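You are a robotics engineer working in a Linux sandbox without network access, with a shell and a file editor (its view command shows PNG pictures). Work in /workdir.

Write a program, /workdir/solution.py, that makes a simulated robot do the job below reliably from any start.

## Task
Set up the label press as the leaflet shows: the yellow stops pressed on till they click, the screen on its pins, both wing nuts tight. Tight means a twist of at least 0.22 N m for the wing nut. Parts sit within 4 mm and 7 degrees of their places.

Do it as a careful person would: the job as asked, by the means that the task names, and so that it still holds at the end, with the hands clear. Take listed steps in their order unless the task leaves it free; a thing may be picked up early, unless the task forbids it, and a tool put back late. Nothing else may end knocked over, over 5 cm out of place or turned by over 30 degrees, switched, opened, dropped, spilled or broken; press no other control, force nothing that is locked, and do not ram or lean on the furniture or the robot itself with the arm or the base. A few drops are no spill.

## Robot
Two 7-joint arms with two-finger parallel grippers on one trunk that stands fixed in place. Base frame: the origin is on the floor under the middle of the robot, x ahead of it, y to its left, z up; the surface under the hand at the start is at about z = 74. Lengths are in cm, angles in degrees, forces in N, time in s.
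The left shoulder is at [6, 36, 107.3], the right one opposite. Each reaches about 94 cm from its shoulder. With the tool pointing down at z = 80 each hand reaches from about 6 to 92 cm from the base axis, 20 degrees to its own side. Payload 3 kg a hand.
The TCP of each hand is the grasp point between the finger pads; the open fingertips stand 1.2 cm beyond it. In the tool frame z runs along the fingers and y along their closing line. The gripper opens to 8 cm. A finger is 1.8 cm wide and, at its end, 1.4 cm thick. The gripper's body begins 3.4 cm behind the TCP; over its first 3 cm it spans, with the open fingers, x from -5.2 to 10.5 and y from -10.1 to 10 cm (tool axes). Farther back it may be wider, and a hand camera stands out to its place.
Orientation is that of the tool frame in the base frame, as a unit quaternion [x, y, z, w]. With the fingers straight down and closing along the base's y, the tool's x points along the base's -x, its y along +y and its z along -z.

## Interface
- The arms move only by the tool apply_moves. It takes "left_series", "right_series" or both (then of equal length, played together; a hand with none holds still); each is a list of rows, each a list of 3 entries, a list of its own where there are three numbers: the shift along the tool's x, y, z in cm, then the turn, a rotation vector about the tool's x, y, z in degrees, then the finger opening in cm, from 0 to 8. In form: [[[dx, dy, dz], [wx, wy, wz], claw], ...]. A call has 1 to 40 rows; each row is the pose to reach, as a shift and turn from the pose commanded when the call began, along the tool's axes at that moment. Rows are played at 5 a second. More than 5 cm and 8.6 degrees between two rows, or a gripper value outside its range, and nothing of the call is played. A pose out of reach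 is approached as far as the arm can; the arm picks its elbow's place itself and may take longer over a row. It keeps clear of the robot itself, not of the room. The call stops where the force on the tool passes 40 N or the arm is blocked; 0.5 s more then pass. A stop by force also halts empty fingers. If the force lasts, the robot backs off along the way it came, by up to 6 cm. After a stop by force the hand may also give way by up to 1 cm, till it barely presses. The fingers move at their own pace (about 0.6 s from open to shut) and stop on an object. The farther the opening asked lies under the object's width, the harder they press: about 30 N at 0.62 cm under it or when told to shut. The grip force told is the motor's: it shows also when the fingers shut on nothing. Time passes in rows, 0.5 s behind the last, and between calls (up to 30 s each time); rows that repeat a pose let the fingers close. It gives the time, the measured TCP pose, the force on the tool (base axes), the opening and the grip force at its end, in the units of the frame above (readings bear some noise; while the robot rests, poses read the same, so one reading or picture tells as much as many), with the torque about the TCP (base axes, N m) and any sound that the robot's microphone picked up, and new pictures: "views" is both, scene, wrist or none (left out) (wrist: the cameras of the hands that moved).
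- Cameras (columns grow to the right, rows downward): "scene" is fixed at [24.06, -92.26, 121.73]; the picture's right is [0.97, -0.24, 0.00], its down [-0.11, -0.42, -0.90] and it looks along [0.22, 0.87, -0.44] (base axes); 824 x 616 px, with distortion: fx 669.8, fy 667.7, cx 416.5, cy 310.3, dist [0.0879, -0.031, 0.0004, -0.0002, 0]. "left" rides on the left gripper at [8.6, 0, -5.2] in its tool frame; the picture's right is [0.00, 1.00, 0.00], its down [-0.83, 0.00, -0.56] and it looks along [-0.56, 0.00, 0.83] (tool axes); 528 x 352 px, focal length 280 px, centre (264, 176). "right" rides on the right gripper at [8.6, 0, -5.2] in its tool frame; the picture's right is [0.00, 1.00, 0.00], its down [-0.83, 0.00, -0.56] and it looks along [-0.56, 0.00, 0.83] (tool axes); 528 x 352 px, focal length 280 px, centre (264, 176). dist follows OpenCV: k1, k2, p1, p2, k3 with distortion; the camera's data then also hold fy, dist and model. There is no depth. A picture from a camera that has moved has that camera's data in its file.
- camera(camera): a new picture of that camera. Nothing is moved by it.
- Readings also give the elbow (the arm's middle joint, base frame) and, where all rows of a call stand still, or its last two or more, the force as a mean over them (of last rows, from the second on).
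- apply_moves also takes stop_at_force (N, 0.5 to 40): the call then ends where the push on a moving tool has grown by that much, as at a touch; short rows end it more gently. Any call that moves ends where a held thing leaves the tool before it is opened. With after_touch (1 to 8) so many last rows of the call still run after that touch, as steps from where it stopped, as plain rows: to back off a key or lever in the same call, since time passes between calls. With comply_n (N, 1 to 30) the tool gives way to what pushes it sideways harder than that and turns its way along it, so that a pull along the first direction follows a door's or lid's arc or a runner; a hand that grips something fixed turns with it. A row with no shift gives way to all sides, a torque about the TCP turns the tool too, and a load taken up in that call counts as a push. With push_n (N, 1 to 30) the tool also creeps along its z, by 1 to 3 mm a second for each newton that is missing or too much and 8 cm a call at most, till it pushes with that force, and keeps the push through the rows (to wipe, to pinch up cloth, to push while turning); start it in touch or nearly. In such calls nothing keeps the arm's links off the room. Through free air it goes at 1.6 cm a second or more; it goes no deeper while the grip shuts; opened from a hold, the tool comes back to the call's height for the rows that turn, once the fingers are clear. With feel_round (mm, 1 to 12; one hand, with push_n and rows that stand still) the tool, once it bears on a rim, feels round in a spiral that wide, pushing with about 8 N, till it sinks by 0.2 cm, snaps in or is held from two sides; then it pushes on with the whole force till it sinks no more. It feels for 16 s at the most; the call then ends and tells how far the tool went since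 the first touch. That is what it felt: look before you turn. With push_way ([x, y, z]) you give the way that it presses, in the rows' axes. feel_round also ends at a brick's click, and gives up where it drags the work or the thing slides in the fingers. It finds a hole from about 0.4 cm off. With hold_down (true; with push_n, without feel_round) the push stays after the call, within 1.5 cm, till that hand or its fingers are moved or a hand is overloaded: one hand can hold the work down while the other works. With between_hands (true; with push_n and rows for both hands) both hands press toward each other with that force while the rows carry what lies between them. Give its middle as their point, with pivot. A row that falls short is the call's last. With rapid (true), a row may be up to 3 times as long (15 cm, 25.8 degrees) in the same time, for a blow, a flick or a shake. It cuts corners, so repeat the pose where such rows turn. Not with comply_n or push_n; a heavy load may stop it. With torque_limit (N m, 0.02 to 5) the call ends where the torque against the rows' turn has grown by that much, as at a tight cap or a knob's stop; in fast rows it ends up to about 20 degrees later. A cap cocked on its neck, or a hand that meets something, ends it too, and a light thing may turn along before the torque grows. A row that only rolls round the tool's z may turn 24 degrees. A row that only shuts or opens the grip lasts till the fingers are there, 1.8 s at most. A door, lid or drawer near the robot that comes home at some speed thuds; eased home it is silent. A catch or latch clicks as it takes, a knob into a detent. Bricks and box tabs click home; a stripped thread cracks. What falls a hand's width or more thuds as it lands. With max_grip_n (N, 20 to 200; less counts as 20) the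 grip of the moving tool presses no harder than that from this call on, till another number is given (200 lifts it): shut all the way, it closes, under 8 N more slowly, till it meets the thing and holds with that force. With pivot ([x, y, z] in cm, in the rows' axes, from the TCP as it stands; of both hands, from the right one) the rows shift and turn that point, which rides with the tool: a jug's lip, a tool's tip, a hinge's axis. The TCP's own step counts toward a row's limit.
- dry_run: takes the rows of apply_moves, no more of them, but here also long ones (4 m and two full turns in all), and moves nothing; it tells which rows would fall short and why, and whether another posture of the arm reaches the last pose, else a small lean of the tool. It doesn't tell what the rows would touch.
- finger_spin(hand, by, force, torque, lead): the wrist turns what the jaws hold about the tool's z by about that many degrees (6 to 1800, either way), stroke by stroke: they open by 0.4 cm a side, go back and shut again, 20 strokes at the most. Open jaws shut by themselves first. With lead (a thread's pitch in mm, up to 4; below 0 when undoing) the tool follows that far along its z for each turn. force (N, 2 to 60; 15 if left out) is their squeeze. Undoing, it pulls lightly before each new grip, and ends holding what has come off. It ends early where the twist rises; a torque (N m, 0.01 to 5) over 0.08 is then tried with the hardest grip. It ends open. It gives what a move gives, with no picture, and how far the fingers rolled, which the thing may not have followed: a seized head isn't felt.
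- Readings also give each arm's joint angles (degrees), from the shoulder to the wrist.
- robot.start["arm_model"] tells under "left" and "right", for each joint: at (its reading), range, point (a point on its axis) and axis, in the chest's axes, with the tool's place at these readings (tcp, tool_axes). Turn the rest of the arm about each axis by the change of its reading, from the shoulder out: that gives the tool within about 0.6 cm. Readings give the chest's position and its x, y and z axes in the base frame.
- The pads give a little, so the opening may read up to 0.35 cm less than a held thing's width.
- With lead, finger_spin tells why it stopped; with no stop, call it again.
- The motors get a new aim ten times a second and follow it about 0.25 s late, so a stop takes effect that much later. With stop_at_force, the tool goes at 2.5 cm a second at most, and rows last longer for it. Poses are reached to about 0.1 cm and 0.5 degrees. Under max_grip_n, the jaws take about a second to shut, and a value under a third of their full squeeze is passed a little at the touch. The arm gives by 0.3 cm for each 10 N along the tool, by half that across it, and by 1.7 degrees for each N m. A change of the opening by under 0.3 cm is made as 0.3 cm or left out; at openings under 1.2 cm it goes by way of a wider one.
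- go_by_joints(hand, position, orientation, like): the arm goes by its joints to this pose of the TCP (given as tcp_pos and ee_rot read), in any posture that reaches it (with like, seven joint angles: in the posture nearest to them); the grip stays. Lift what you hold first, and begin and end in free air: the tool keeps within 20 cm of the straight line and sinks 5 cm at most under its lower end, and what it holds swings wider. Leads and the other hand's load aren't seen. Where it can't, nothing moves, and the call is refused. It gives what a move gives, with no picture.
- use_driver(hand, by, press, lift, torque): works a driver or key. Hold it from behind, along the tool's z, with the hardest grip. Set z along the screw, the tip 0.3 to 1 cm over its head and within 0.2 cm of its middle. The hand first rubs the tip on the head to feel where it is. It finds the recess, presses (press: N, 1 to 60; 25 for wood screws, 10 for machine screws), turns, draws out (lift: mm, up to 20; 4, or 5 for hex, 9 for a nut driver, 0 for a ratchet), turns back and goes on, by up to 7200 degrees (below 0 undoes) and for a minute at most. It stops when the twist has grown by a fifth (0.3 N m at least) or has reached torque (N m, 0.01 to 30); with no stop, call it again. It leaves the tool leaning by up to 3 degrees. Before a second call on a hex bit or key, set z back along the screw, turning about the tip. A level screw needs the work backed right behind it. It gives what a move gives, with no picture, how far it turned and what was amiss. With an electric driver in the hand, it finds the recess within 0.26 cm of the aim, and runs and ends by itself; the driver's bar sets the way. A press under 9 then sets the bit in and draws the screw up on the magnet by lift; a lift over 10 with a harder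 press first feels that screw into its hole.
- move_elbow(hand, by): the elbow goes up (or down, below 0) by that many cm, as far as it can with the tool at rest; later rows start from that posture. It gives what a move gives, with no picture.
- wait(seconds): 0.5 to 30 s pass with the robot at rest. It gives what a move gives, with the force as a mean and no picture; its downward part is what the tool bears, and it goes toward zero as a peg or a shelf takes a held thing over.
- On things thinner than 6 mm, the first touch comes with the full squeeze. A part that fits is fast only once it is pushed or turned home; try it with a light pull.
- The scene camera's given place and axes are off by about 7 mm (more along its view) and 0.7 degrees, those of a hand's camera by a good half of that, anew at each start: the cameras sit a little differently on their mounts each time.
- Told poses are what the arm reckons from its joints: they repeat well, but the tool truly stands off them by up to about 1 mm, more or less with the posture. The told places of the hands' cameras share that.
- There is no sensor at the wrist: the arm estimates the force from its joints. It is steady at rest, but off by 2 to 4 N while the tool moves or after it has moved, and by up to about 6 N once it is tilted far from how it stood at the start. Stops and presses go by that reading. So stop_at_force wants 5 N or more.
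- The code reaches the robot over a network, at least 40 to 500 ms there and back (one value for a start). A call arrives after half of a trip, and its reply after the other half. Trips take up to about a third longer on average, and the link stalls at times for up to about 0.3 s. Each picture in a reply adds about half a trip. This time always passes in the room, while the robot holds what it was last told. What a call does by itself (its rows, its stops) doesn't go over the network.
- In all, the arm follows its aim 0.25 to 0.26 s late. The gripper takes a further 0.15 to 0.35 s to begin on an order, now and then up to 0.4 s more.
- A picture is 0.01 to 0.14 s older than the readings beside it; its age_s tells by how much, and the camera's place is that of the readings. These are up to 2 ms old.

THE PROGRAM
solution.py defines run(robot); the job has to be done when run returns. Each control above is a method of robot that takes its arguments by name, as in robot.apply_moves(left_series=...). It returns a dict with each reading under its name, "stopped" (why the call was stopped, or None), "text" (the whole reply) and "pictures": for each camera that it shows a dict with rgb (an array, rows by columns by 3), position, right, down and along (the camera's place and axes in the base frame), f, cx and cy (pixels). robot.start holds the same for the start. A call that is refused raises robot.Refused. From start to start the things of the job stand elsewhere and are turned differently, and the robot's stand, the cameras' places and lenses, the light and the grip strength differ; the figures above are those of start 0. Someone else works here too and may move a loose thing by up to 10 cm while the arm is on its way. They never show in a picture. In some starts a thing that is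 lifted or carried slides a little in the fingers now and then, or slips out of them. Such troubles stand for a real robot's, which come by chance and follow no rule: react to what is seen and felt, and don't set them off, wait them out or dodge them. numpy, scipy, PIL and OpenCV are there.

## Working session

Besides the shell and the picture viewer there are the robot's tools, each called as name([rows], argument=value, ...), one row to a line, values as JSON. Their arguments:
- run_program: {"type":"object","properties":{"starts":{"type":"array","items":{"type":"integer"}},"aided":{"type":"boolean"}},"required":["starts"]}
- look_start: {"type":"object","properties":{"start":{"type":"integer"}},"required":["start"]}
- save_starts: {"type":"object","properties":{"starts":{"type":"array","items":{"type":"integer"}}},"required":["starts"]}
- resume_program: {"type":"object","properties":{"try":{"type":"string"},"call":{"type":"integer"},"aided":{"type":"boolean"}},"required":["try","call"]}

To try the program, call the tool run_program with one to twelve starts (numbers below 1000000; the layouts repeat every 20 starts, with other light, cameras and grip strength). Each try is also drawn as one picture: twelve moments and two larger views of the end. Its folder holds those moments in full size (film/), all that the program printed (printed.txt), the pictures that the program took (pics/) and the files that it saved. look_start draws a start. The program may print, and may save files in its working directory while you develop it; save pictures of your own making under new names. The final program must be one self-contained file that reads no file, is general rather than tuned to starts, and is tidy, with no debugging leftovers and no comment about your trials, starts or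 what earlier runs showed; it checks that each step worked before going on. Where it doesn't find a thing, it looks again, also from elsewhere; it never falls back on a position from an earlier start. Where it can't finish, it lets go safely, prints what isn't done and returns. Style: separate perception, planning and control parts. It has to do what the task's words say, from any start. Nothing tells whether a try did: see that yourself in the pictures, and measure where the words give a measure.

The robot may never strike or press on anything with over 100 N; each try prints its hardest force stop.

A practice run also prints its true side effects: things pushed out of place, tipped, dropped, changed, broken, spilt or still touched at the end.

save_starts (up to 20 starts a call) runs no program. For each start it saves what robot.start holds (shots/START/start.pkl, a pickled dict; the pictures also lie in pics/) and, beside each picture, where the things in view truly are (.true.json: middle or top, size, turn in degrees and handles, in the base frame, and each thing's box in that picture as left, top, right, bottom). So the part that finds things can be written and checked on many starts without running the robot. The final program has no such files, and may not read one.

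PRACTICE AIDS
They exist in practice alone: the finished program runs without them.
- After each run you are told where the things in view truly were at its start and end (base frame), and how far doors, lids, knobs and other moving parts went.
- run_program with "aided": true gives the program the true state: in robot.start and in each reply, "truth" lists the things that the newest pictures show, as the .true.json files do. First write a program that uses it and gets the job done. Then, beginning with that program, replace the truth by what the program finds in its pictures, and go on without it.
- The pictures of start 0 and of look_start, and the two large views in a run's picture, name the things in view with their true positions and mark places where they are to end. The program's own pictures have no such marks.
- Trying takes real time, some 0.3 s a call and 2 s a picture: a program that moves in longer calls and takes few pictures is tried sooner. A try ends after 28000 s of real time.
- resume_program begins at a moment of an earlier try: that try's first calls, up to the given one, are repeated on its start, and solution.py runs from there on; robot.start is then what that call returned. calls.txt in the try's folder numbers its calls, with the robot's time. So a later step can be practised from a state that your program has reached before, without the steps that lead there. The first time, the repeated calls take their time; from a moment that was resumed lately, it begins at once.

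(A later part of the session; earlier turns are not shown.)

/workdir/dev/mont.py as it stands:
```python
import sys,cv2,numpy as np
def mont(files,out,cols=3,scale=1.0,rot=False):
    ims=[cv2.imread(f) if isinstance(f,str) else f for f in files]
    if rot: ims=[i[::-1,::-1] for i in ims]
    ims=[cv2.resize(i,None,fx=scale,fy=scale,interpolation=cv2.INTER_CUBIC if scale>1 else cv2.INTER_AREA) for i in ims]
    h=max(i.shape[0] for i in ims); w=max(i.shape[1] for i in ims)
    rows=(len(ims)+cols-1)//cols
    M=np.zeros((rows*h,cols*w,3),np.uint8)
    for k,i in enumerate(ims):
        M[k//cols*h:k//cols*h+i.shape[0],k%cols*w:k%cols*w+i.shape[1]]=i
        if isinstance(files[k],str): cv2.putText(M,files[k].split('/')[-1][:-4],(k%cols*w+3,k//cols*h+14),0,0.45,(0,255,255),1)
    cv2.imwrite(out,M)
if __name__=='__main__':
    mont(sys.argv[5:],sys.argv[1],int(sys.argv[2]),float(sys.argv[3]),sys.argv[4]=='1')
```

```bash
cd /workdir; cat src/20_kit.py src/33_things.py src/34_calibration.py src/35_scene.py src/36_in_hand.py
```

```text
# ======================================================================================
# The hand and the kit
# ======================================================================================

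TABLE = 74.0
DOWN = turn(y=180)
MOUNT = shift(8.62, 0, -5.25) @ turn(y=-34.3) @ turn(z=90)
SIDEWAYS = turn(x=90)
FINGERTIP = 1.2


def fingers(opening, margin=0.0):
    """Both fingers in the tool frame."""
    solids = []
    for frame in (turn(z=90) @ SIDEWAYS, turn(z=-90) @ SIDEWAYS):
        inner = opening / 2 - margin
        outer = opening / 2 + 1.4 + margin
        tip = [(inner, -0.8), (outer, -0.8), (outer, FINGERTIP + margin), (inner, FINGERTIP + margin)]
        shank = [(inner + 0.9, -4.2), (outer + 1.25, -4.2), (outer + 0.05, -0.6), (inner + 0.3, -0.6)]
        solids += [Prism(tip, -0.9 - margin, 0.9 + margin, frame), Prism(shank, -1.05 - margin, 1.05 + margin, frame)]
    return Shape(solids)


HAND = Shape([box((-2.0, 2.0), (-10.2, 10.2), (-12.5, -3.45)), box((-5.2, -2.0), (-1.6, 1.6), (-8.3, -4.55)),
              Prism([(7.5, -6.35), (9.3, -8.4), (11.2, -7.0), (9.7, -4.95)], -1.35, 1.35, SIDEWAYS),
              Prism([(2.0, -10.5), (8.5, -7.8), (8.1, -6.8), (2.0, -9.3)], -0.6, 0.6, SIDEWAYS)])
WRIST = Shape([Cylinder(0, 0, 3.4, -11.2, -9), Cylinder(0, 0, 4.7, -30, -11.2), box((-2, 2), (-10, 10), (-16, -12.5))])


# The press's frame lies on the table under the platen's middle; x points to the hinge.
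BOARD_TOP, LEDGE_TOP, RAIL_TOP, TAIL_TOP = 1.5, 3.8, 5.8, 4.6
PIN_TOP, LEDGE_PIN_TOP, STUD_TOP, POST_TOP, RING_TOP, SLOT_TOP = 2.6, 5.0, 7.3, 8.0, 2.7, 4.0
STOP_PINS = [(3.0, 3.7), (-3.0, 3.7), (-5.3, 0.0)]
PLATEN_PINS = [(2.5, 0.0), (-2.5, 0.0)]
REST_PINS = [(-8.0, 5.0), (-8.0, -5.0)]
LEDGE_PINS = [(8.0, 3.5), (8.0, -3.5)]
STUDS = [(10.0, 5.0), (10.0, -5.0)]
POST, RING, SLOT = (16.6, 0.0), (-1.0, 12.0), (-1.0, -12.5)
CHAMFER = 0.14

PRESS = Shape(
    [box((-10.46, 14.76), (-15.4, 15.4), (0, BOARD_TOP)),
     box((9.07, 13.97), (-8.19, 8.19), (3.3, RAIL_TOP - 0.06)),
     box((7.0, 9.07), (-8.19, 8.19), (3.33, LEDGE_TOP - 0.03)),
     box((13.97, 18.95), (-2.37, 2.37), (4.1, TAIL_TOP)),
     box((-6.37, 4.37), (-14.08, -10.92), (BOARD_TOP, SLOT_TOP - 0.06)),
     box((-5.6, 3.6), (-12.93, -12.07), (BOARD_TOP, SLOT_TOP - 0.06)),
     Cylinder(*RING, 2.93, BOARD_TOP, RING_TOP - 0.05),
     Cylinder(*POST, 0.39, TAIL_TOP, POST_TOP - CHAMFER)]
    + [box((12.0, 14.54), (8.56 * side, 9.85 * side), (BOARD_TOP, 5.46)) for side in (1, -1)]
    + [Cylinder(*pin, 0.33, BOARD_TOP, PIN_TOP - CHAMFER) for pin in STOP_PINS + PLATEN_PINS + REST_PINS]
    + [Cylinder(*pin, 0.28, LEDGE_TOP, LEDGE_PIN_TOP - CHAMFER) for pin in LEDGE_PINS]
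    + [Cylinder(*stud, 0.29, RAIL_TOP, STUD_TOP - CHAMFER) for stud in STUDS],
    [(*RING, RING_TOP - 0.05, 2.58)] + [(x, y, BOARD_TOP, 0.4) for x in (-9.3, 13.6) for y in (-14.32, 14.32)],
    spacing=0.8)


# A part's frame lies under its middle as it stands when fitted.
STOP = Shape([Cylinder(0, 0, 0.68, 0, 2.17, (0, 0.11))], [(0, 0, 0, 0.36)], 0.2)
PLATEN = Shape([box((-4.5, 4.5), (-2.9, 2.9), (0, 2))], [(*pin, 2, 0.4) for pin in PLATEN_PINS], 0.5)
REST = Shape([Cylinder(0, 0, 1.09, 0, 2.3, (0.12, 0.16))], [(0, 0, 2.3, 0.43)])
SCREEN = Shape([box((7 * side, 9 * side), (-7.5, 7.5), (0, 2)) for side in (1, -1)]
               + [box((-7, 7), (5.5 * side, 7.5 * side), (0, 2)) for side in (1, -1)]
               + [box((-7, 7), (-5.5, 5.5), (0, 0.05))], [(*pin, 2, 0.38) for pin in LEDGE_PINS], 0.7)
BAR = Shape([box((-2.4, 2.4), (-7, 7), (0, 0.6))], [(0, y, 0.6, 0.38) for _, y in STUDS], 0.5)
WASHER = Shape([Cylinder(0, 0, 1.09, 0, 0.22)], [(0, 0, 0.22, 0.38)], 0.2)
WING = [(0.7, 0.32), (1.2, 0.38), (1.97, 1.15), (1.92, 1.9), (1.6, 2.1), (1.25, 1.98), (0.7, 1.15)]
NUT = Shape([Cylinder(0, 0, 0.75, 0, 1.18)] + [Prism(WING, -0.18, 0.18, turn(z=yaw) @ SIDEWAYS) for yaw in (90, -90)],
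            [(0, 0, z, 0.32) for z in (0, 1.18)], 0.2)
WEIGHT = Shape([Cylinder(0, 0, 2.2, 0, 1.2)], [(0, 0, 1.2, 0.5)])
POT = Shape([Cylinder(0, 0, 2.5, 0, 4.7), Cylinder(0, 0, 2.6, 4.7, 5.65)])
SQUEEGEE = Shape([box((-4.5, 4.5), (-0.9, 0.9), (2.4, 6.05)), box((-4.5, 4.5), (-0.35, 0.35), (0, 2.4))], spacing=0.5)

# Things that are only in the way.
TRAY_TOP = 1.2
TRAY = Shape([box((-12.8, 12.8), (-2.4, 2.4), (0, 0.25))]
             + [box((-13, 13), (1.12 * side, 1.88 * side), (0.25, TRAY_TOP)) for side in (1, -1)], spacing=0.7)
BLOCK = Shape([box((-5.4, 5.4), (-2.8, 2.8), (0, 0.3)), box((-5.4, 5.4), (-1.6, 1.6), (0.3, 3.05)),
               box((-4.6, 4.6), (-0.43, 0.43), (0.3, 3.05))], spacing=0.5)
LEAFLET = Shape([Prism([(0, 0), (0.4, 0), (14.4, 26.3), (14.0, 26.5)], -21, 21, SIDEWAYS), box((0.4, 19.3), (-21, 21), (0, 0.1))],
                spacing=1.5)


@dataclass(eq=False)
class Thing:
    kind: Kind
    pose: np.ndarray
    quality: float = 0.0
    certainty: float = 0.0
    seat: Seat = None

    @property
    def body(self):
        return self.kind.shape, self.pose

    @property
    def middle(self):
        return carry(self.pose, self.kind.shape.middle)

    @property
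    def level(self):
        return self.kind.rolls(self.pose)[0]


def come_to_rest(kind, pose, support):
    """The pose that a thing takes when it is let go at this one."""
    ups = [twin[:3, :3] @ stance.pose[2, :3] for stance in kind.stances for twin in kind.turns]
    up = pose[:3, :3] @ max(ups, key=lambda up: pose[2, :3] @ up)
    pose = twisted(pose, np.r_[0, 0, 0, np.degrees(np.cross(up, UP))])
    return shift(z=support - kind.shape.bottom(pose)) @ pose


def views_of(views, point, count):
    """The views that show this point most finely."""
    ranked = []
    for view in views:
        pixel, depth = view.project(point)
        if view.shows(pixel, depth, 8) and not view.finger_cover[int(pixel[1]), int(pixel[0])]:
            ranked.append((np.linalg.norm(point - view.pose[:3, 3]), view))
    return [view for _, view in sorted(ranked, key=lambda entry: entry[0])[:count]]


def colour_share(views, kind, pose, blockers):
    """How much of the thing's outline is filled with its colour."""
    shown = total = 0.0
    for view in views:
        inside = view.cover(kind.shape, pose) & ~view.finger_cover
        for shape, place in blockers:
            if inside.any() and shape.hides(carry(inverse(place) @ pose, [kind.shape.middle]), carry(inverse(place), view.pose[:3, 3]))[0]:
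                inside &= ~view.cover(shape, place)
        shown, total = shown + view.masks[kind.colour][inside].sum(dtype=float), total + inside.sum()
    return shown / max(total, 1)


def settle(views, kind, pose, blockers, slack=0.4):
    """A thing that rests on something level, fitted to the views."""
    spin, options = kind.spin(pose), []
    for guess in kind.rolls(pose):
        guess = search_pose(views, kind.shape, guess, freedom(slack, slack, yaw=spin), blockers)
        pose, quality = fit_pose(views, kind.shape, guess, freedom(0.3, 0.3, yaw=spin), blockers, (3, 2, 2))
        options.append(Thing(kind, pose, quality * min(1.0, 1.25 * colour_share(views, kind, pose, blockers))))
    return max(options, key=lambda option: option.quality)


def settle_askew(views, thing, blockers):
    """The thing as it leans on something, if the views show that much better than its lying flat."""
    shape, options = thing.kind.shape, []
    for lean in circle(12.0, 8):
        pose = shift(*thing.middle) @ turn(*lean) @ shift(*-thing.middle) @ thing.pose
        pose = settle(views, thing.kind, shift(z=shape.bottom(thing.pose) - shape.bottom(pose)) @ pose, blockers, 1.0).pose
        pose = fit_pose(views, shape, pose, freedom(0.4, 0.4, 0.4, 5, 5), blockers, (7, 5, 4, 3, 2, 2))[0]
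        options.append(settle(views, thing.kind, pose, blockers))
    best = max(options, key=lambda option: option.quality)
    rests = abs(shape.bottom(best.pose) - shape.bottom(thing.pose)) < 0.4
    return best if rests and best.quality > max(0.5, thing.quality + 0.1) else thing


def find_things(chart, kind, supports, blockers, count):
    """What the chart offers of this kind, the likeliest first."""
    found = []
    for stance, support in itertools.product(kind.stances, supports):
        yaws = np.arange(-stance.span / 2, stance.span / 2, min(20, 60 // kind.shape.radius)) if stance.span else [0]
        for score, place in chart.find(stance.patches, support, yaws, 0.9 * kind.shape.radius, count + 2):
            thing = settle(views_of(chart.views, place[:3, 3] + UP, 4), kind, place @ stance.pose, blockers, chart.cell + 0.15)
            thing.quality *= np.sqrt(min(1.0, 1.25 * score))
            found.append(thing)
    best = []
    for thing in sorted(found, key=lambda thing: -thing.quality):
        if all(np.linalg.norm(thing.middle - other.middle) > 0.9 * kind.shape.radius for other in best):
            best.append(thing)
    doubtful = 0.0 if not kind.grips else 0.65 if kind.shape.radius > 4 else 0.3
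    return [settle_askew(views_of(chart.views, thing.middle, 4), thing, blockers) if thing.quality < doubtful else thing
            for thing in best[:count]] + best[count:]


# ---- How a camera sits on its hand ----

def small_pose(values):
    return shift(*values[:3]) @ turn(*values[3:])


def pose_error(pose):
    return np.r_[pose[:3, 3], rotation_vector(pose)]


def sight_press(view, press, rough):
    """Where a single view shows the press, or None."""
    for height in (0, -0.7, 0.7, -1.4, 1.4, -2.1, 2.1) if rough else (0,):
        guess = search_pose([view], PRESS, shift(z=height) @ press, freedom(1.8, 1.8, yaw=2.5)) if rough else press
        pose, quality = fit_pose([view], PRESS, guess, freedom(1, 1, 1, 1.5, 1.5), reaches=(7, 5, 3, 2, 2) if rough else (4, 2, 2))
        if quality > 0.6:
            return pose
    return None


def calibrate(camera, views, press):
    """Corrects the camera by its views of the press from many sides. Gives the press's pose, or None if they disagree."""
    middle = shift(3, 0, 2)
    for rough in (True, False, False):
        poses = [sight_press(view, press, rough) for view in views]
        sightings = [(view.told, inverse(view.pose) @ pose @ middle) for view, pose in zip(views, poses) if pose is not None]
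        if len(sightings) < 4:
            return None
        level = flat_pose(*press[:2, 3], TABLE, heading(press[:, 0]))

        def errors(values):
            back, correction = inverse(level @ small_pose(values[6:]) @ middle), small_pose(values[:6])
            misses = [pose_error(back @ told @ correction @ seen) / [0.03, 0.03, 0.03, 0.1, 0.1, 0.07] for told, seen in sightings]
            return np.r_[np.ravel(misses), values / [0.6, 0.6, 1.0, 0.8, 0.8, 0.8, 5, 5, 0.08, 0.1, 0.1, 10]]

        result = least_squares(errors, np.zeros(12), loss="soft_l1", f_scale=1.5)
        camera.correction, press = small_pose(result.x[:6]), level @ small_pose(result.x[6:])
    return press if np.median(np.abs(result.fun)) < 2 else None


# ---- The whole table ----

def hole_evidence(views, shape, pose, blockers):
    """Above 0 where the views show the shape's holes, below 0 where they show none in their places."""
    total = 0.0
    for view, (x, y, z, radius) in itertools.product(views, shape.rims):
        eye = view.pose[:3, 3]
        way = carry(inverse(pose), eye) - (x, y, z)
        facing = unit(way)[2] * np.sign(z - shape.middle[2])
        points = carry(pose, np.c_[np.vstack([circle(0.45 * radius, 8), circle(1.45 * radius, 8)]) + (x, y), np.full(16, z)])
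        pixels, depths = view.project(points)
        if facing < 0.25 or not view.shows(pixels, depths, 2).all():
            continue
        if any(other.hides(carry(inverse(place), points), carry(inverse(place), eye)).any()
               for other, place in [(fingers(view.opening, 0.1), view.tool), *blockers]):
            continue
        light = np.log(ndimage.map_coordinates(view.rgb[..., 1].astype(np.float32), pixels.T[::-1], order=1) + 6)
        darkness = np.median(light[8:]) - light[:8].mean()
        total += (30 * facing / np.linalg.norm(way)) ** 2 * np.clip(darkness / 0.1 - 1, -1, 2)
    return total


def orient(thing, views, blockers):
    """Turns a thing round where its holes show at the other end."""
    shape, reverse = thing.kind.shape, thing.kind.reverse
    if reverse is not None:
        thing.certainty += hole_evidence(views, shape, thing.pose, blockers) - hole_evidence(views, shape, thing.pose @ reverse, blockers)
        if thing.certainty < 0:
            thing.pose, thing.certainty = thing.pose @ reverse, -thing.certainty


class Scene:
    """The press, the table round it and the things on both."""

    ORDER = (LEAFLETS, SCREENS, BARS, TRAYS, WASHERS, BLOCKS, PLATENS, POTS, SQUEEGEES, WEIGHTS, RESTS, STOPS, NUTS)
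    LEVELS = (BOARD_TOP, LEDGE_TOP - 0.1, RAIL_TOP, BAR_TOP)
    SURE = 0.3

    def __init__(self, press):
        self.press, self.things, self.clutter = press, [], []
        self.low, self.high = press[:2, 3] - (26, 68), press[:2, 3] + (52, 68)
        self.edge = rectangle(*zip(self.low, self.high))
        self.bare = np.zeros((0, 2))

    def forget(self, thing):
        self.things = [other for other in self.things if other is not thing]

    def rule_out(self, spot):
        """Notes that something unknown stands on the table here."""
        self.bare = self.bare[np.linalg.norm(self.bare - spot[:2], axis=1) > 10]

    def bodies(self, *left_out):
        return [(PRESS, self.press)] + [thing.body for thing in self.things if thing not in left_out]

    def loose(self, kind):
        return [thing for thing in self.things if thing.kind is kind and not thing.seat]

    def occupant(self, seat):
        return next((thing for thing in self.things if thing.seat is seat), None)

    def neighbours(self, thing, reach):
        """The loose parts near a thing, the nearest first."""
        gaps = {other: np.linalg.norm(other.middle - thing.middle) - other.kind.shape.radius
                for other in self.things if other is not thing and other.kind.grips and not other.seat}
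        return [other for other in sorted(gaps, key=gaps.get) if gaps[other] < reach]

    def missing(self, kind):
        return kind.count - sum(thing.kind is kind for thing in self.things)

    def margin(self, point):
        """How far a point lies inside the table's edge."""
        return cv2.pointPolygonTest(self.edge.astype(np.float32), (float(point[0]), float(point[1])), True)

    def read_table(self, views):
        """The table's edge, and the points on it that have bare table all round."""
        chart = Chart(views, self.low, self.high, 0.5)
        bare = (chart.layer("table", TABLE)[0] > 0.6).astype(np.uint8)
        labels = ndimage.label(cv2.morphologyEx(bare, cv2.MORPH_OPEN, np.ones((5, 5))))[0]
        table = labels == np.bincount(labels[labels > 0]).argmax()
        self.edge = cv2.convexHull(chart.points[table].astype(np.float32))[:, 0]
        table = cv2.morphologyEx(bare, cv2.MORPH_CLOSE, np.ones((7, 7)))
        self.bare = chart.points[::4, ::4][cv2.distanceTransform(table, cv2.DIST_L2, 3)[::4, ::4] * chart.cell > 3]

    def read_clutter(self, views):
        """Whatever else stands tall on the table, as cylinders."""
        chart = Chart(views, self.low, self.high, 0.5, self.bodies())
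        filled = np.all([chart.layer("other", TABLE + height)[0] > 0.8 for height in (0, 2, 4)], axis=0)
        chart.keep_within(self.edge, 2)
        filled = cv2.morphologyEx(np.uint8(filled & chart.allowed), cv2.MORPH_OPEN, np.ones((7, 7)))
        outlines = cv2.findContours(filled, cv2.RETR_EXTERNAL, cv2.CHAIN_APPROX_SIMPLE)[0]
        self.clutter = [(Shape([Prism(cv2.convexHull(outline)[:, 0] * chart.cell + self.low, 0, 13)]), shift(z=TABLE))
                        for outline in outlines]

    def detect(self, kind, views, around=None, reach=0.0, supports=()):
        """Adds the things of this kind that are missing and that the views show. True if there was one."""
        low, high = (self.low, self.high) if around is None else (around[:2] - reach, around[:2] + reach)
        beneath = [thing for thing in self.things if (thing.kind, kind) in ((BARS, TRAYS), (TRAYS, WASHERS), (TRAYS, BARS))]
        chart = Chart(views, low, high, 0.5 if kind.shape.radius > 4 else 0.25, [] if supports else self.bodies(*beneath))
        chart.keep_within(self.edge, kind.shape.radius / 4)
        found = find_things(chart, kind, [TABLE + height for height in supports or kind.supports], self.bodies(), self.missing(kind))
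        found = [thing for thing in found if thing.quality > self.SURE
                 and all(shape.distance(carry(inverse(pose), thing.middle)) > 0 for shape, pose in self.bodies(*beneath))]
        for thing in found[:self.missing(kind)]:
            orient(thing, views, self.bodies())
            if kind is WASHERS and beneath:
                thing.pose[:3, :3] = beneath[0].pose[:3, :3]
            self.things.append(thing)
        return bool(found)

    def survey(self, views):
        """Finds everything anew that is not yet fitted."""
        self.things = [thing for thing in self.things if thing.seat]
        self.read_table(views)
        for kind in self.ORDER:
            if self.missing(kind):
                self.detect(kind, views)
        self.read_clutter(views)


# ---- A thing between the fingers ----

def pose_in_hand(view, shape, guess, slack):
    """Where a view shows a held thing, in the tool frame, and how well. It can sink between the pads and swing in them."""
    y, z = view.tool[:3, 1:3].T
    pose, swing = view.tool @ guess, min(6.0, 24 / shape.radius)
    ways = np.array([np.r_[slack * z, 0, 0, 0], np.r_[np.cross(np.radians(swing * y), pose[:3, 3] - view.tool[:3, 3]), swing * y]])
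    pose, quality = fit_pose([view], shape, search_pose([view], shape, pose, ways), 0.3 * ways, reaches=(4, 3, 2, 2))
    return inverse(view.tool) @ pose, quality


def slide_between(first, later, shape, pose):
    """How a held thing has moved in the tool frame from one view to a later one. A move too small to be sure of counts as none."""
    before, clarity = pose_in_hand(first, shape, pose, 0.2)
    after, quality = pose_in_hand(later, shape, before, 0.2)
    if quality < 0.8 * clarity:
        for sunk, swung in itertools.product((-0.7, 0, 0.7, 1.4), (0, 8, -8, 16, -16)):
            option = pose_in_hand(later, shape, shift(z=sunk) @ turn(y=swung) @ before, 0.4)
            if option[1] > quality + 0.1:
                after, quality = option
    moved = np.linalg.norm(carry(after, shape.corners) - carry(before, shape.corners), axis=1).max()
    return after @ inverse(before) if moved > 0.4 and quality > 0.6 * clarity else np.eye(4)
```

```bash
cd /workdir; cat dev/harness.py dev/x_run.py dev/load.py dev/show.sh dev/ev.sh; ls runs | tail -20; ls
```

```text
import pickle as _pk, io as _io, os as _os, time as _time
np.set_printoptions(precision=2,suppress=True,linewidth=170)
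_NAMED={k:v for k,v in list(globals().items()) if isinstance(v,(Kind,Shape)) or isinstance(v,type) and v.__module__==Arm.__module__}
_NAMED.update({f'seat{i}':s for i,s in enumerate(SEATS)})
_IDS={id(v):k for k,v in _NAMED.items()}
class _Rob:
    def __init__(s,r): s._r=r; s.start=r.start; s.Refused=r.Refused; s.n=0; s.truth={}; s.last=r.start
    def __getattr__(s,k):
        f=getattr(s._r,k)
        def g(**kw):
            s.n+=1; d=f(**kw); s.last=d if 'left_tcp_pos' in d else s.last; t=d.get('truth')
            if t: s.truth=t if isinstance(t,list) else t.get('things',[])
            if k=='move_elbow': log('elbow',np.array(d[kw['hand']+'_joint angles']).round())
            if d.get('stopped') and 'as much as was asked' not in d['stopped'] or d.get('heard'): log('  !',k,str(d.get('stopped'))[:130],d.get('heard',''))
            return d
        return g
_LOG=open('dev.txt','w')
def log(*a): print(f'[{ROB.n}]',*a,file=_LOG,flush=True)
def _flat(o,memo):
    if id(o) in _IDS: return ('N',_IDS[id(o)])
    if isinstance(o,_Rob): return ('R',)
    if isinstance(o,(list,tuple)): return ('L' if isinstance(o,list) else 'T',[_flat(x,memo) for x in o])
    if isinstance(o,dict): return ('D',[(_flat(k,memo),_flat(v,memo)) for k,v in o.items() if k not in('pictures','contrast','masks','rays','weight','finger_cover') ])
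    if id(type(o)) in _IDS:
        if id(o) in memo: return ('M',id(o))
        memo[id(o)]=o; return ('O',id(o),_IDS[id(type(o))],_flat(o.__dict__,memo))
    return ('V',o)
def _build(f,memo):
    k=f[0]
    if k=='N': return _NAMED[f[1]]
    if k=='R': return ROB
    if k=='L': return [_build(x,memo) for x in f[1]]
    if k=='T': return tuple(_build(x,memo) for x in f[1])
    if k=='D': return {_build(a,memo):_build(b,memo) for a,b in f[1]}
    if k=='M': return memo[f[1]]
    if k=='O': o=memo[f[1]]=object.__new__(_NAMED[f[2]]); o.__dict__.update(_build(f[3],memo)); return o
    return f[1]
def checkpoint(place,step):
    _pk.dump((step,ROB.n,_flat(place,{})),open(f'state_{ROB.n}.pkl','wb')); log('== checkpoint step',step)
def restore(path):
    step,ROB.n,f=_pk.load(open(path,'rb')); return _build(f,{}),step
def truth_of(th):
    c=[t for t in ROB.truth if th.kind.name.split()[-1] in t['name'] and 'centre' in t]
    return min(c,key=lambda t:np.linalg.norm(th.middle-t['centre'])) if c else None
def trace(cls,name,after):
    f=getattr(cls,name) if cls else globals()[name]
    def g(*a,**k):
        try: r=f(*a,**k)
        except Setback as e: log(name,'SETBACK',e); raise
        t=after(r,*a,**k)
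        if t is not None: log(name,*t)
        return r
    setattr(cls,name,g) if cls else globals().__setitem__(name,g)
def _tool(T): y,l=split_turn(T); return f'{T[:3,3].round(1)} yaw {y:.0f} pitch {l[1]:.0f}'
trace(None,'next_transfer',lambda r,*a,**k:('NONE',) if r is None else (r.thing.kind.name,'ROUGH'*r.take.grip.rough,r.take.arm.side,_tool(r.take.tool),f'c{r.take.cost:.0f} ->',_tool(r.give.tool),f'c{r.give.cost:.0f}','FINAL'*r.final))
def _F(s): return np.array(ROB.last[s.side+'_ft_force'])
trace(Arm,'lower',lambda r,s,g,f,*a,**k:None if k.get('slow')==0 and abs(r)<.15 else (f,f'short {r:.2f}','miss',s.measured[:2,3]-g[:2,3],'F',_F(s)))
trace(Arm,'set_opening',lambda r,s,o,**k:None if o>0 else (round(float(o),2),'gap',s.gap,'grip',ROB.last.get(s.side+'_gripper_force')))
trace(Workplace,'recheck',lambda r,s,th,v:(th.kind.name,f'q {th.quality:.2f} cert {th.certainty:.1f}',th.middle,(truth_of(th) or {}).get('centre')))
trace(Fitter,'take',lambda r,s,th,h:('in hand off nominal',carry(s.load.pose,th.kind.shape.middle)-carry(inverse(h.grip.pose),th.kind.shape.middle)))
for _n in('mount','set_down','finish','put_away'): trace(Fitter,_n,lambda *a,**k:None)
trace(Fitter,'insert',lambda r,*a,**k:None if r else ('MISSED',))
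trace(Workplace,'look_near',lambda r,s,k,a:(k.name,a,r,[t.middle for t in s.scene.loose(k)]))
trace(Workplace,'overlook',lambda r,s:())
trace(None,'slide_between',lambda r,*a:None if np.allclose(r,np.eye(4)) else ('SLID',r[:3,3],rotation_vector(r)[1].round(1)))
trace(Workplace,'confirm',lambda r,s,p:(r,'VETO'*(not r),[(round(x[4][1],2),(x[4][0]-x[3])[:2,3]) for x in _FITS]))
trace(Workplace,'adjust',lambda r,s,a:(a.side,pose_error(a.camera.correction)))
trace(Wrench,'engage',lambda r,s:(r,'MISSED'*(not r)))
trace(Wrench,'stroke',lambda r,s,*a:(r,s.arm.joints.round()) if r else None)
trace(Wrench,'tighten',lambda r,s:())
def start(robot):
    global ROB
    ROB=_Rob(robot); return ROB
def _travel(f):
    def g(s,poses):
        try: return f(s,poses)
        except Setback:
            log(ROB.last['text'][:300].replace('\n',' ')); log(s.side,'FELL SHORT at',_tool(s.measured),'goal',_tool(poses[-1]),len(poses),'joints',s.joints.round(),s.kinematics.postures([s.measured])[0][0].round()); raise
    return g
Arm.travel=_travel(Arm.travel)
_FITS=[]
def _keep(r,views,shape,pose,ways,blockers=(),*a,**k):
    if _KEEP[0]: _FITS.append((ROB.n,_IDS[id(shape)],[(v.picture,v.opening,v.camera.correction,v.camera.bias,[(_IDS[id(s)],p) for s,p in v.load]) for v in views],pose,r,[(_IDS[id(s)],p) for s,p in blockers]))
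_KEEP=[0]
trace(None,'fit_pose',_keep)
def keep_fits(cls,name):
    f=getattr(cls,name)
    def g(*a,**k):
        _KEEP[0]+=1
        try: return f(*a,**k)
        finally:
            _KEEP[0]-=1
            if not _KEEP[0]:
                with open('fits.pkl','ab') as o:
                    for x in _FITS: _pk.dump(x,o)
                _FITS.clear()
    setattr(cls,name,g)
keep_fits(Workplace,'confirm'); keep_fits(Fitter,'take'); keep_fits(Fitter,'mount')
_run=run
_install=Fitter.install
def _inst(s,seat):
    checkpoint(s.place,[x is seat for x in SEATS].index(True))
    try: _install(s,seat)
    except Setback as e: log('FAILED',e); raise
Fitter.install=_inst
def run(robot):
    robot=start(robot)
    if _os.path.exists('/workdir/dev/resume.txt'):
        place,first=restore(open('/workdir/dev/resume.txt').read().strip())
        f=Fitter(place)
        for seat in SEATS[first:]: f.install(seat)
        place.park(); print('done')
    else: _run(robot)
    log('END',f'cpu {_time.process_time():.0f}')
import sys,pickle,glob,json,time
sys.path.insert(0,'/workdir/dev')
from mont import mont
for _f in sorted(glob.glob('/workdir/src/*.py')): exec(compile(open(_f).read(),_f,'exec'))
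np.set_printoptions(precision=3,suppress=True,linewidth=170)
def pic(path):
    d=json.load(open(path+'.json')); d['rgb']=cv2.imread(path+'.png')[:,:,::-1].copy(); return d
def draw(v,items,scale=2,crop=None,colour=(0,255,0)):
    im=cv2.resize(v.rgb[:,:,::-1],None,fx=scale,fy=scale,interpolation=cv2.INTER_CUBIC); pts=[]
    for shape,T in items:
        eye=carry(inverse(T),v.pose[:3,3]); S=shape.outline(eye); S=S[~shape.hides(S[:,:3],eye)]
        p,z=v.project(carry(T,S[:,:3])); p=p[(z>1)&(np.abs(p)<2000).all(1)]; pts.append(p)
        for q in p: cv2.circle(im,tuple(((q+.5)*scale*16-8).astype(int)),16,colour,-1,cv2.LINE_AA,4)
    if crop and len(pts[0]):
        c=((pts[0].min(0)+pts[0].max(0))/2*scale); im=cv2.getRectSubPix(im,(crop,crop),(float(c[0]),float(c[1])))
    return im[::-1,::-1].copy()
def cam0(side):
    c=Camera(); k={'right':(-0.079,0.456,0.051,-0.395,0.003,0.277),'left':(0.078,-0.157,-0.267,0.098,-0.014,0.132)}[side]
    c.correction=shift(*k[:3])@turn(*k[3:]); return c
def ortho(v,T,xs,ys,ppc,grid=1.0):
    """plane z=0 of T; x right, y up"""
    gx,gy=np.meshgrid(np.arange(xs[0],xs[1],1/ppc),np.arange(ys[1],ys[0],-1/ppc))
    p=v.project(carry(T,np.dstack([gx,gy,0*gx])))[0].astype(np.float32)
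    im=cv2.remap(np.ascontiguousarray(v.rgb[:,:,::-1]),p[...,0],p[...,1],cv2.INTER_CUBIC); o=im.copy()
    for x in np.arange(np.ceil(xs[0]),xs[1],grid): c=int(round((x-xs[0])*ppc)); cv2.line(o,(c,0),(c,9999),(255,0,255) if x==0 else (255,255,255),1)
    for y in np.arange(np.ceil(ys[0]),ys[1],grid): c=int(round((ys[1]-y)*ppc)); cv2.line(o,(0,c),(9999,c),(255,0,255) if y==0 else (255,255,255),1)
    return cv2.addWeighted(im,.7,o,.3,0)
def survey(s,run=None):
    f=sorted(glob.glob(f'/workdir/runs/{run or "*"}_start{s}/log.pkl'))[-1]
    log,truth=pickle.load(open(f,'rb')); cams={'left':Camera(),'right':Camera()}; views=[]
    for side,tag,gap,p,_,_ in log:
        v=View(p,cams[side],gap); v.side,v.tag=side,tag; views.append(v)
    for k,c in cams.items(): c.table_colour=table_colour([v for v in views if v.side==k and v.tag=='survey'])
    return views,cams,truth
def classes(v):
    col={'table':(120,60,0),'red':(0,0,255),'wood':(30,90,150),'yellow':(0,255,255),'green':(0,200,0),'pale':(255,255,255),'dark':(255,0,255)}
    return np.clip(sum(m.astype(np.float32)[...,None]*col[k] for k,m in v.masks.items() if k in col),0,255).astype(np.uint8)
def ready(s):
    views,cams,truth=survey(s); P,c=pickle.load(open('/workdir/dev/calib.pkl','rb'))[s]
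    for k in cams: cams[k].correction,cams[k].bias,_=c[k]
    for v in views:
        for k in('finger_cover',): v.__dict__.pop(k,None)
    return views,cams,truth,P
SH={'yellow lay stop':'stop','white platen':'platen','rubber screen rest':'rest','printing screen':'screen','clamp bar':'bar','thick washer':'washer','wing nut':'nut','counterweight':'weight','ink pot':'pot','squeegee':'squeegee'}
def true_pose(t):
    k=SH[t['name']]; x,y,z=t['centre']; a=t['yaw']; f=t['foot_top_z'][0]
    if k=='stop': return flat_pose(x,y,z,a)@turn(x=90)@shift(z=-1.09)
    if k=='nut': return flat_pose(x,y,74.75,a)@turn(x=90)@shift(z=-1.03)
    return flat_pose(x,y,f,a+90)
def fits(run):
    out=[]; f=open(glob.glob(f'/workdir/runs/{run}*/fits.pkl')[0],'rb')
    while True:
        try: n,sh,vs,p0,(p,q),bl=pickle.load(f)
        except EOFError: return out
        views=[]
        for pic_,op,c,b,ld in vs:
            cam=Camera(); cam.correction,cam.bias=c,b; v=View(pic_,cam,op); v.load=[(globals()[s],T) for s,T in ld]; views.append(v)
        out.append(dict(n=n,name=sh,shape=globals()[sh],views=views,start=p0,pose=p,q=q,blockers=[(globals()[s],T) for s,T in bl]))
show () 
{ 
    awk -v a=$2 -v b=$3 '{n=substr($1,2)+0} n>=a && n<=b' runs/$1/dev.txt | cut -c1-${4:-170}
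}
#!/bin/bash
# notable events of a run
for f in runs/$1*/dev.txt; do echo "## $f"; grep -E "SETBACK|MISSED|SLID|VETO|FELL|FAILED|look_near|overlook|NONE|ROUGH| ! " $f | grep -v "None snap\|torque grew\|advance SETBACK" | cut -c1-${2:-170} | head -${3:-30}; done
011_start0
012_start12
013_start6
014_start6
015_start6
016_start6
017_start1
017_start6
018_start1
019_start1
020_start1
021_start1
022_start1
023_start1
023_start2
023_start6
023_start9
024_start22
024_start24
024_start26
dev
pics
runs
shots
solution.py
src
start0
```

```bash
cd /workdir; . dev/show.sh; show 024_start24 40 330 190 | head -120
```

```text
[41] adjust right [ 0.5  -0.05  0.46  0.18  0.4   0.09]
[54] elbow [  15.   29.   32.  112.  -22.   45. -110.]
[55] adjust left [-0.4  -0.28  0.08 -0.18 -0.05  0.07]
[55] == checkpoint step 0
[55] next_transfer yellow stop  right [ 37.  -53.6  75.6] yaw 161 pitch -32 c4 -> [ 40.7 -32.7  75.9] yaw -45 pitch 53 c3 
[58] recheck yellow stop q 0.73 cert 0.8 [ 36.25 -53.36  74.68] [36.3, -53.4, 74.7]
[60] recheck yellow stop q 0.81 cert 5.4 [ 36.27 -53.35  74.68] [36.3, -53.4, 74.7]
[63] lower 8.0 short 0.03 miss [ 0.02 -0.02] F [-0.6  0.  -3.1]
[64] set_opening 0.0 gap 1.31 grip 23.4
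[65] take in hand off nominal [0.   0.02 0.02]
[66]   ! apply_moves stopped in row 40 (right hand): the held thing left the tool; the commanded pose is now the measured one 
[66] t: 152.2 left_tcp_pos: [41.9, 58.01, 102.98] left_ee_rot: [-0.001, 1.0, -0.001, -0.002] left_ft_force: [-1.6, 0.5, 1.0] left_ft_torque: [0.18, -0.25, 0.03] left_finger_gap: 8.0 left_gri
[66] right FELL SHORT at [ 40.7 -32.6  81.8] yaw -45 pitch -0 goal [ 40.7 -32.7  81.9] yaw -45 pitch 53 53 joints [ 47.   4. -38. 164.  12.  12.  42.] [  6.   3.  -0. 165.  -0.  12.  51.]
[67] set_down SETBACK the yellow stop is not where it was
[69] elbow [ 35. -12. -30. 143.  -3.  72.   9.]
[72] look_near yellow stop [ 40.73 -32.58  75.  ] True [array([ 58.07, -19.16,  74.68]), array([ 63.84, -36.88,  74.68]), array([ 33.98, -24.76,  74.68])]
[72] next_transfer yellow stop  right [ 63.8 -36.9  75.3] yaw 111 pitch 0 c3 -> [ 64.  -32.   75.3] yaw 30 pitch 0 c3 
[74] elbow [ 23.  22. -23. 132.  29.  24. -46.]
[75] recheck yellow stop q 0.91 cert 2.6 [ 63.92 -36.82  74.68] [63.8, -36.8, 74.7]
[77] recheck yellow stop q 0.82 cert 2.6 [ 63.81 -36.83  74.68] [63.8, -36.8, 74.7]
[80] lower 8.0 short 0.07 miss [-0.06  0.09] F [ 1.1 -0.2 -0.2]
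[81] set_opening 0.0 gap 2.12 grip 24.1
[82] take in hand off nominal [-0.01  0.   -0.02]
[85] lower 8.0 short 0.08 miss [-0.01 -0.  ] F [0.6 0.2 1.6]
[88] next_transfer yellow stop  right [ 64.4 -32.6  75.6] yaw -59 pitch 52 c3 -> [ 64.3 -32.9  75.9] yaw 105 pitch -33 c3 
[90] elbow [  8.  50. -21.  88.  51.  92.  25.]
[91] recheck yellow stop q 0.84 cert 2.6 [ 63.89 -32.09  74.68] [63.9, -32.1, 74.7]
[94] lower 8.0 short -0.04 miss [-0.   -0.04] F [-1.9  0.5 -2.7]
[95] set_opening 0.0 gap 1.33 grip 24.0
[96] take in hand off nominal [ 0.02 -0.01 -0.02]
[100] lower 8.0 short 0.19 miss [0.   0.09] F [-2.4  2.1 -0.3]
[103] next_transfer yellow stop  right [ 64.1 -32.1  75.9] yaw 15 pitch 0 c0 -> [45.  -4.3 77.4] yaw -45 pitch 0 c1 FINAL
[105] elbow [ 26.  31. -22. 119.  21.  34. -26.]
[106] recheck yellow stop q 0.75 cert 5.5 [ 64.18 -32.17  75.09] [64.1, -32.2, 75.1]
[109] lower 8.0 short -0.00 miss [-0.03  0.02] F [-0.2  0.2  0.5]
[110] set_opening 0.0 gap 1.3 grip 24.5
[111] take in hand off nominal [0.   0.   0.01]
[113] elbow [ 68.  20. -27. 136.  20.  28.  70.]
[119] lower 8.0 short 0.12 miss [ 0.04 -0.01] F [ 0.5 -1.3  1.4]
[120]   ! apply_moves stopped in row 15 (right hand): the force on the tool changed by as much as was asked; the commanded pose now lies on the row's li snap
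[120] lower 28 short 1.24 miss [ 0.01 -0.01] F [ 1.6 -0.9 -0.7]
[123] == checkpoint step 1
[123] next_transfer yellow stop ROUGH right [ 58.8 -19.3  75.4] yaw -15 pitch 20 c32 -> [ 70.8 -44.2  75.4] yaw -15 pitch 20 c12 
[125] recheck yellow stop q 0.74 cert 0.0 [ 58.13 -19.18  74.68] [58.1, -19.1, 74.7]
[128] lower 8.0 short 0.00 miss [-0.04  0.06] F [ 2.4  1.5 -1.1]
[129] set_opening 0.0 gap 1.32 grip 23.9
[130] take in hand off nominal [-0.05 -0.    0.05]
[132] slide_between SLID [-0.07 -0.    0.57] -14.4
[135] lower 8.0 short 1.58 miss [0.27 0.02] F [-1.1  0.7 -0.7]
[135] set_down SETBACK the spot for the yellow stop is taken
[137] slide_between SLID [-0.08  0.    0.6 ] -14.9
[138] lower 8.0 short 0.08 miss [ 0.04 -0.03] F [-2.2  1.2  1. ]
[141] next_transfer yellow stop ROUGH right [ 58.9 -19.4  75.4] yaw -15 pitch 20 c26 -> [ 63.9 -32.8  75.4] yaw -105 pitch 20 c13 
[143] recheck SETBACK the yellow stop is not where it was
[143] take SETBACK the yellow stop is not where it was
[147] look_near yellow stop [ 58.15 -19.21  74.68] True [array([ 33.98, -24.76,  74.68]), array([ 58.75, -19.84,  74.68])]
[147] next_transfer yellow stop  left [ 58.7 -19.8  75.3] yaw -11 pitch 0 c12 -> [46.  30.  75.3] yaw -0 pitch 0 c0 
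[149] recheck yellow stop q 0.64 cert 0.0 [ 58.67 -19.84  74.68] [58.7, -19.8, 74.7]
[151] elbow [-13. -20. -18. 145.  -8.  54. -26.]
[153] elbow [ 32.  62.  24.  64. -24.  59.  46.]
[154] recheck yellow stop q 0.58 cert 1.4 [ 58.76 -19.92  74.68] [58.7, -19.8, 74.7]
[154] take SETBACK the yellow stop lies turned another way
[154] next_transfer yellow stop  right [ 58.8 -19.9  75.3] yaw -11 pitch 0 c19 -> [ 64.  -32.   75.3] yaw 60 pitch 0 c0 
[157] recheck yellow stop q 0.84 cert 1.7 [ 58.7  -19.89  74.68] [58.7, -19.8, 74.7]
[160] lower 8.0 short 0.05 miss [ 0.04 -0.02] F [-0.9 -0.2 -0.3]
[161] set_opening 0.0 gap 1.32 grip 23.9
[162] take in hand off nominal [ 0.03  0.03 -0.03]
[165] lower 8.0 short 0.16 miss [ 0.03 -0.02] F [-2.   1.3  4.6]
[168] next_transfer yellow stop  right [ 63.7 -32.6  75.6] yaw -119 pitch 52 c4 -> [ 64.3 -32.9  75.9] yaw 105 pitch -33 c3 
[171] recheck yellow stop q 0.88 cert 1.7 [ 64.04 -32.07  74.68] [64.0, -32.0, 74.7]
[174] lower 8.0 short -0.03 miss [-0.03 -0.05] F [-0.9  1.4 -3.4]
[175] set_opening 0.0 gap 1.32 grip 24.5
[176] take in hand off nominal [ 0.01 -0.   -0.  ]
[179] elbow [ -23.   36.   20.  110.   25.   50. -129.]
[181] lower 8.0 short 0.18 miss [-0.05 -0.01] F [-2.5  1.   0.4]
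[184] next_transfer yellow stop  right [ 64.  -32.2  75.9] yaw 0 pitch -0 c0 -> [39.  -4.3 77.4] yaw -30 pitch 0 c1 FINAL
[186] recheck yellow stop q 0.66 cert 4.6 [ 64.07 -32.3   75.09] [64.0, -32.3, 75.1]
[189] lower 8.0 short -0.03 miss [ 0.07 -0.02] F [ 1.   0.7 -1.2]
[190] set_opening 0.0 gap 1.3 grip 23.8
[191] take in hand off nominal [ 0.08  0.   -0.03]
[198] lower 8.0 short 0.97 miss [0.   0.07] F [ 1.1  2.3 -0.5]
[198] insert MISSED
[201] lower 8.0 short 1.06 miss [0.02 0.04] F [ 0.4  1.3 -2.8]
[201] insert MISSED
[204] lower 8.0 short 1.04 miss [ 0.01 -0.01] F [ 1.5  0.2 -1.8]
[204] insert MISSED
[207] lower 8.0 short 1.05 miss [-0.02 -0.04] F [ 0.2  0.  -0.5]
[207] insert MISSED
[210] lower 8.0 short 1.03 miss [-0.03  0.09] F [ 1.7 -1.1 -0.1]
[210] insert MISSED
[213] lower 8.0 short 0.13 miss [0.1  0.09] F [3.3 4.8 1.6]
[214]   ! apply_moves stopped in row 14 (right hand): the force on the tool changed by as much as was asked; the commanded pose now lies on the row's li snap
[214] lower 28 short 1.24 miss [0.11 0.12] F [2.9 3.3 0.3]
[217] == checkpoint step 2
[217] next_transfer yellow stop ROUGH right [ 34.  -24.7  75.7] yaw 90 pitch 20 c21 -> [ 46.1 -38.   75.7] yaw -30 pitch 20 c10 
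[219] recheck yellow stop q 0.78 cert 0.1 [ 33.92 -24.74  74.68] [33.9, -24.8, 74.7]
[222] lower 8.0 short 0.01 miss [0.01 0.1 ] F [ 1.7 -0.9  0.1]
[223] set_opening 0.0 gap 2.38 grip 24.2
[224] take in hand off nominal [ 0.06 -0.    0.05]
[227] lower 8.0 short 0.15 miss [ 0.02 -0.08] F [-1.9  1.3  4. ]
[230] next_transfer yellow stop  right [ 46.  -38.   75.3] yaw 32 pitch 0 c0 -> [ 42.  -32.   75.3] yaw -90 pitch 0 c4 
[232] recheck yellow stop q 0.56 cert 0.5 [ 45.88 -38.11  74.68] [45.9, -38.1, 74.7]
[232] next_transfer yellow stop  right [ 45.9 -38.1  75.3] yaw 33 pitch 0 c0 -> [ 42.  -32.   75.3] yaw 90 pitch 0 c4 
[234] recheck yellow stop q 0.82 cert 2.4 [ 45.84 -38.15  74.68] [45.9, -38.1, 74.7]
[236] elbow [ 30.  11. -29. 155.  20.  16. -50.]
[237] recheck yellow stop q 0.76 cert 3.7 [ 45.88 -38.08  74.68] [45.9, -38.1, 74.7]
[240] lower 8.0 short 0.01 miss [0.02 0.07] F [ 0.9  0.6 -1. ]
[241] set_opening 0.0 gap 1.32 grip 23.8
[242] take in hand off nominal [ 0.04  0.03 -0.01]
[245] lower 8.0 short 0.16 miss [-0.06 -0.03] F [-0.3  0.5  1.5]
[248] next_transfer yellow stop  right [ 41.9 -32.8  75.6] yaw -90 pitch 52 c3 -> [ 41.2 -32.4  75.9] yaw 30 pitch -33 c5 
[251] elbow [ 22.  18. -35. 149.  73.  66.  15.]
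[252] recheck yellow stop q 0.88 cert 3.7 [ 41.91 -32.1   74.68] [41.9, -32.0, 74.7]
[255] lower 8.0 short 0.03 miss [-0.04 -0.07] F [-3.   0.4 -2.7]
[256] set_opening 0.0 gap 1.32 grip 23.8
[257] take in hand off nominal [-0.02  0.03  0.05]
[260] lower 8.0 short 0.20 miss [-0.02  0.05] F [ 1.5  0.6 -0.7]
[263] next_transfer yellow stop  right [ 41.9 -32.   75.9] yaw 0 pitch 0 c4 -> [36.7 -8.  77.4] yaw -0 pitch 0 c1 FINAL
[265] elbow [ -26.   28.   41.  132.  144.  -31. -137.]
[266] recheck yellow stop q 0.80 cert 6.5 [ 41.79 -31.94  75.09] [41.8, -32.0, 75.1]
```

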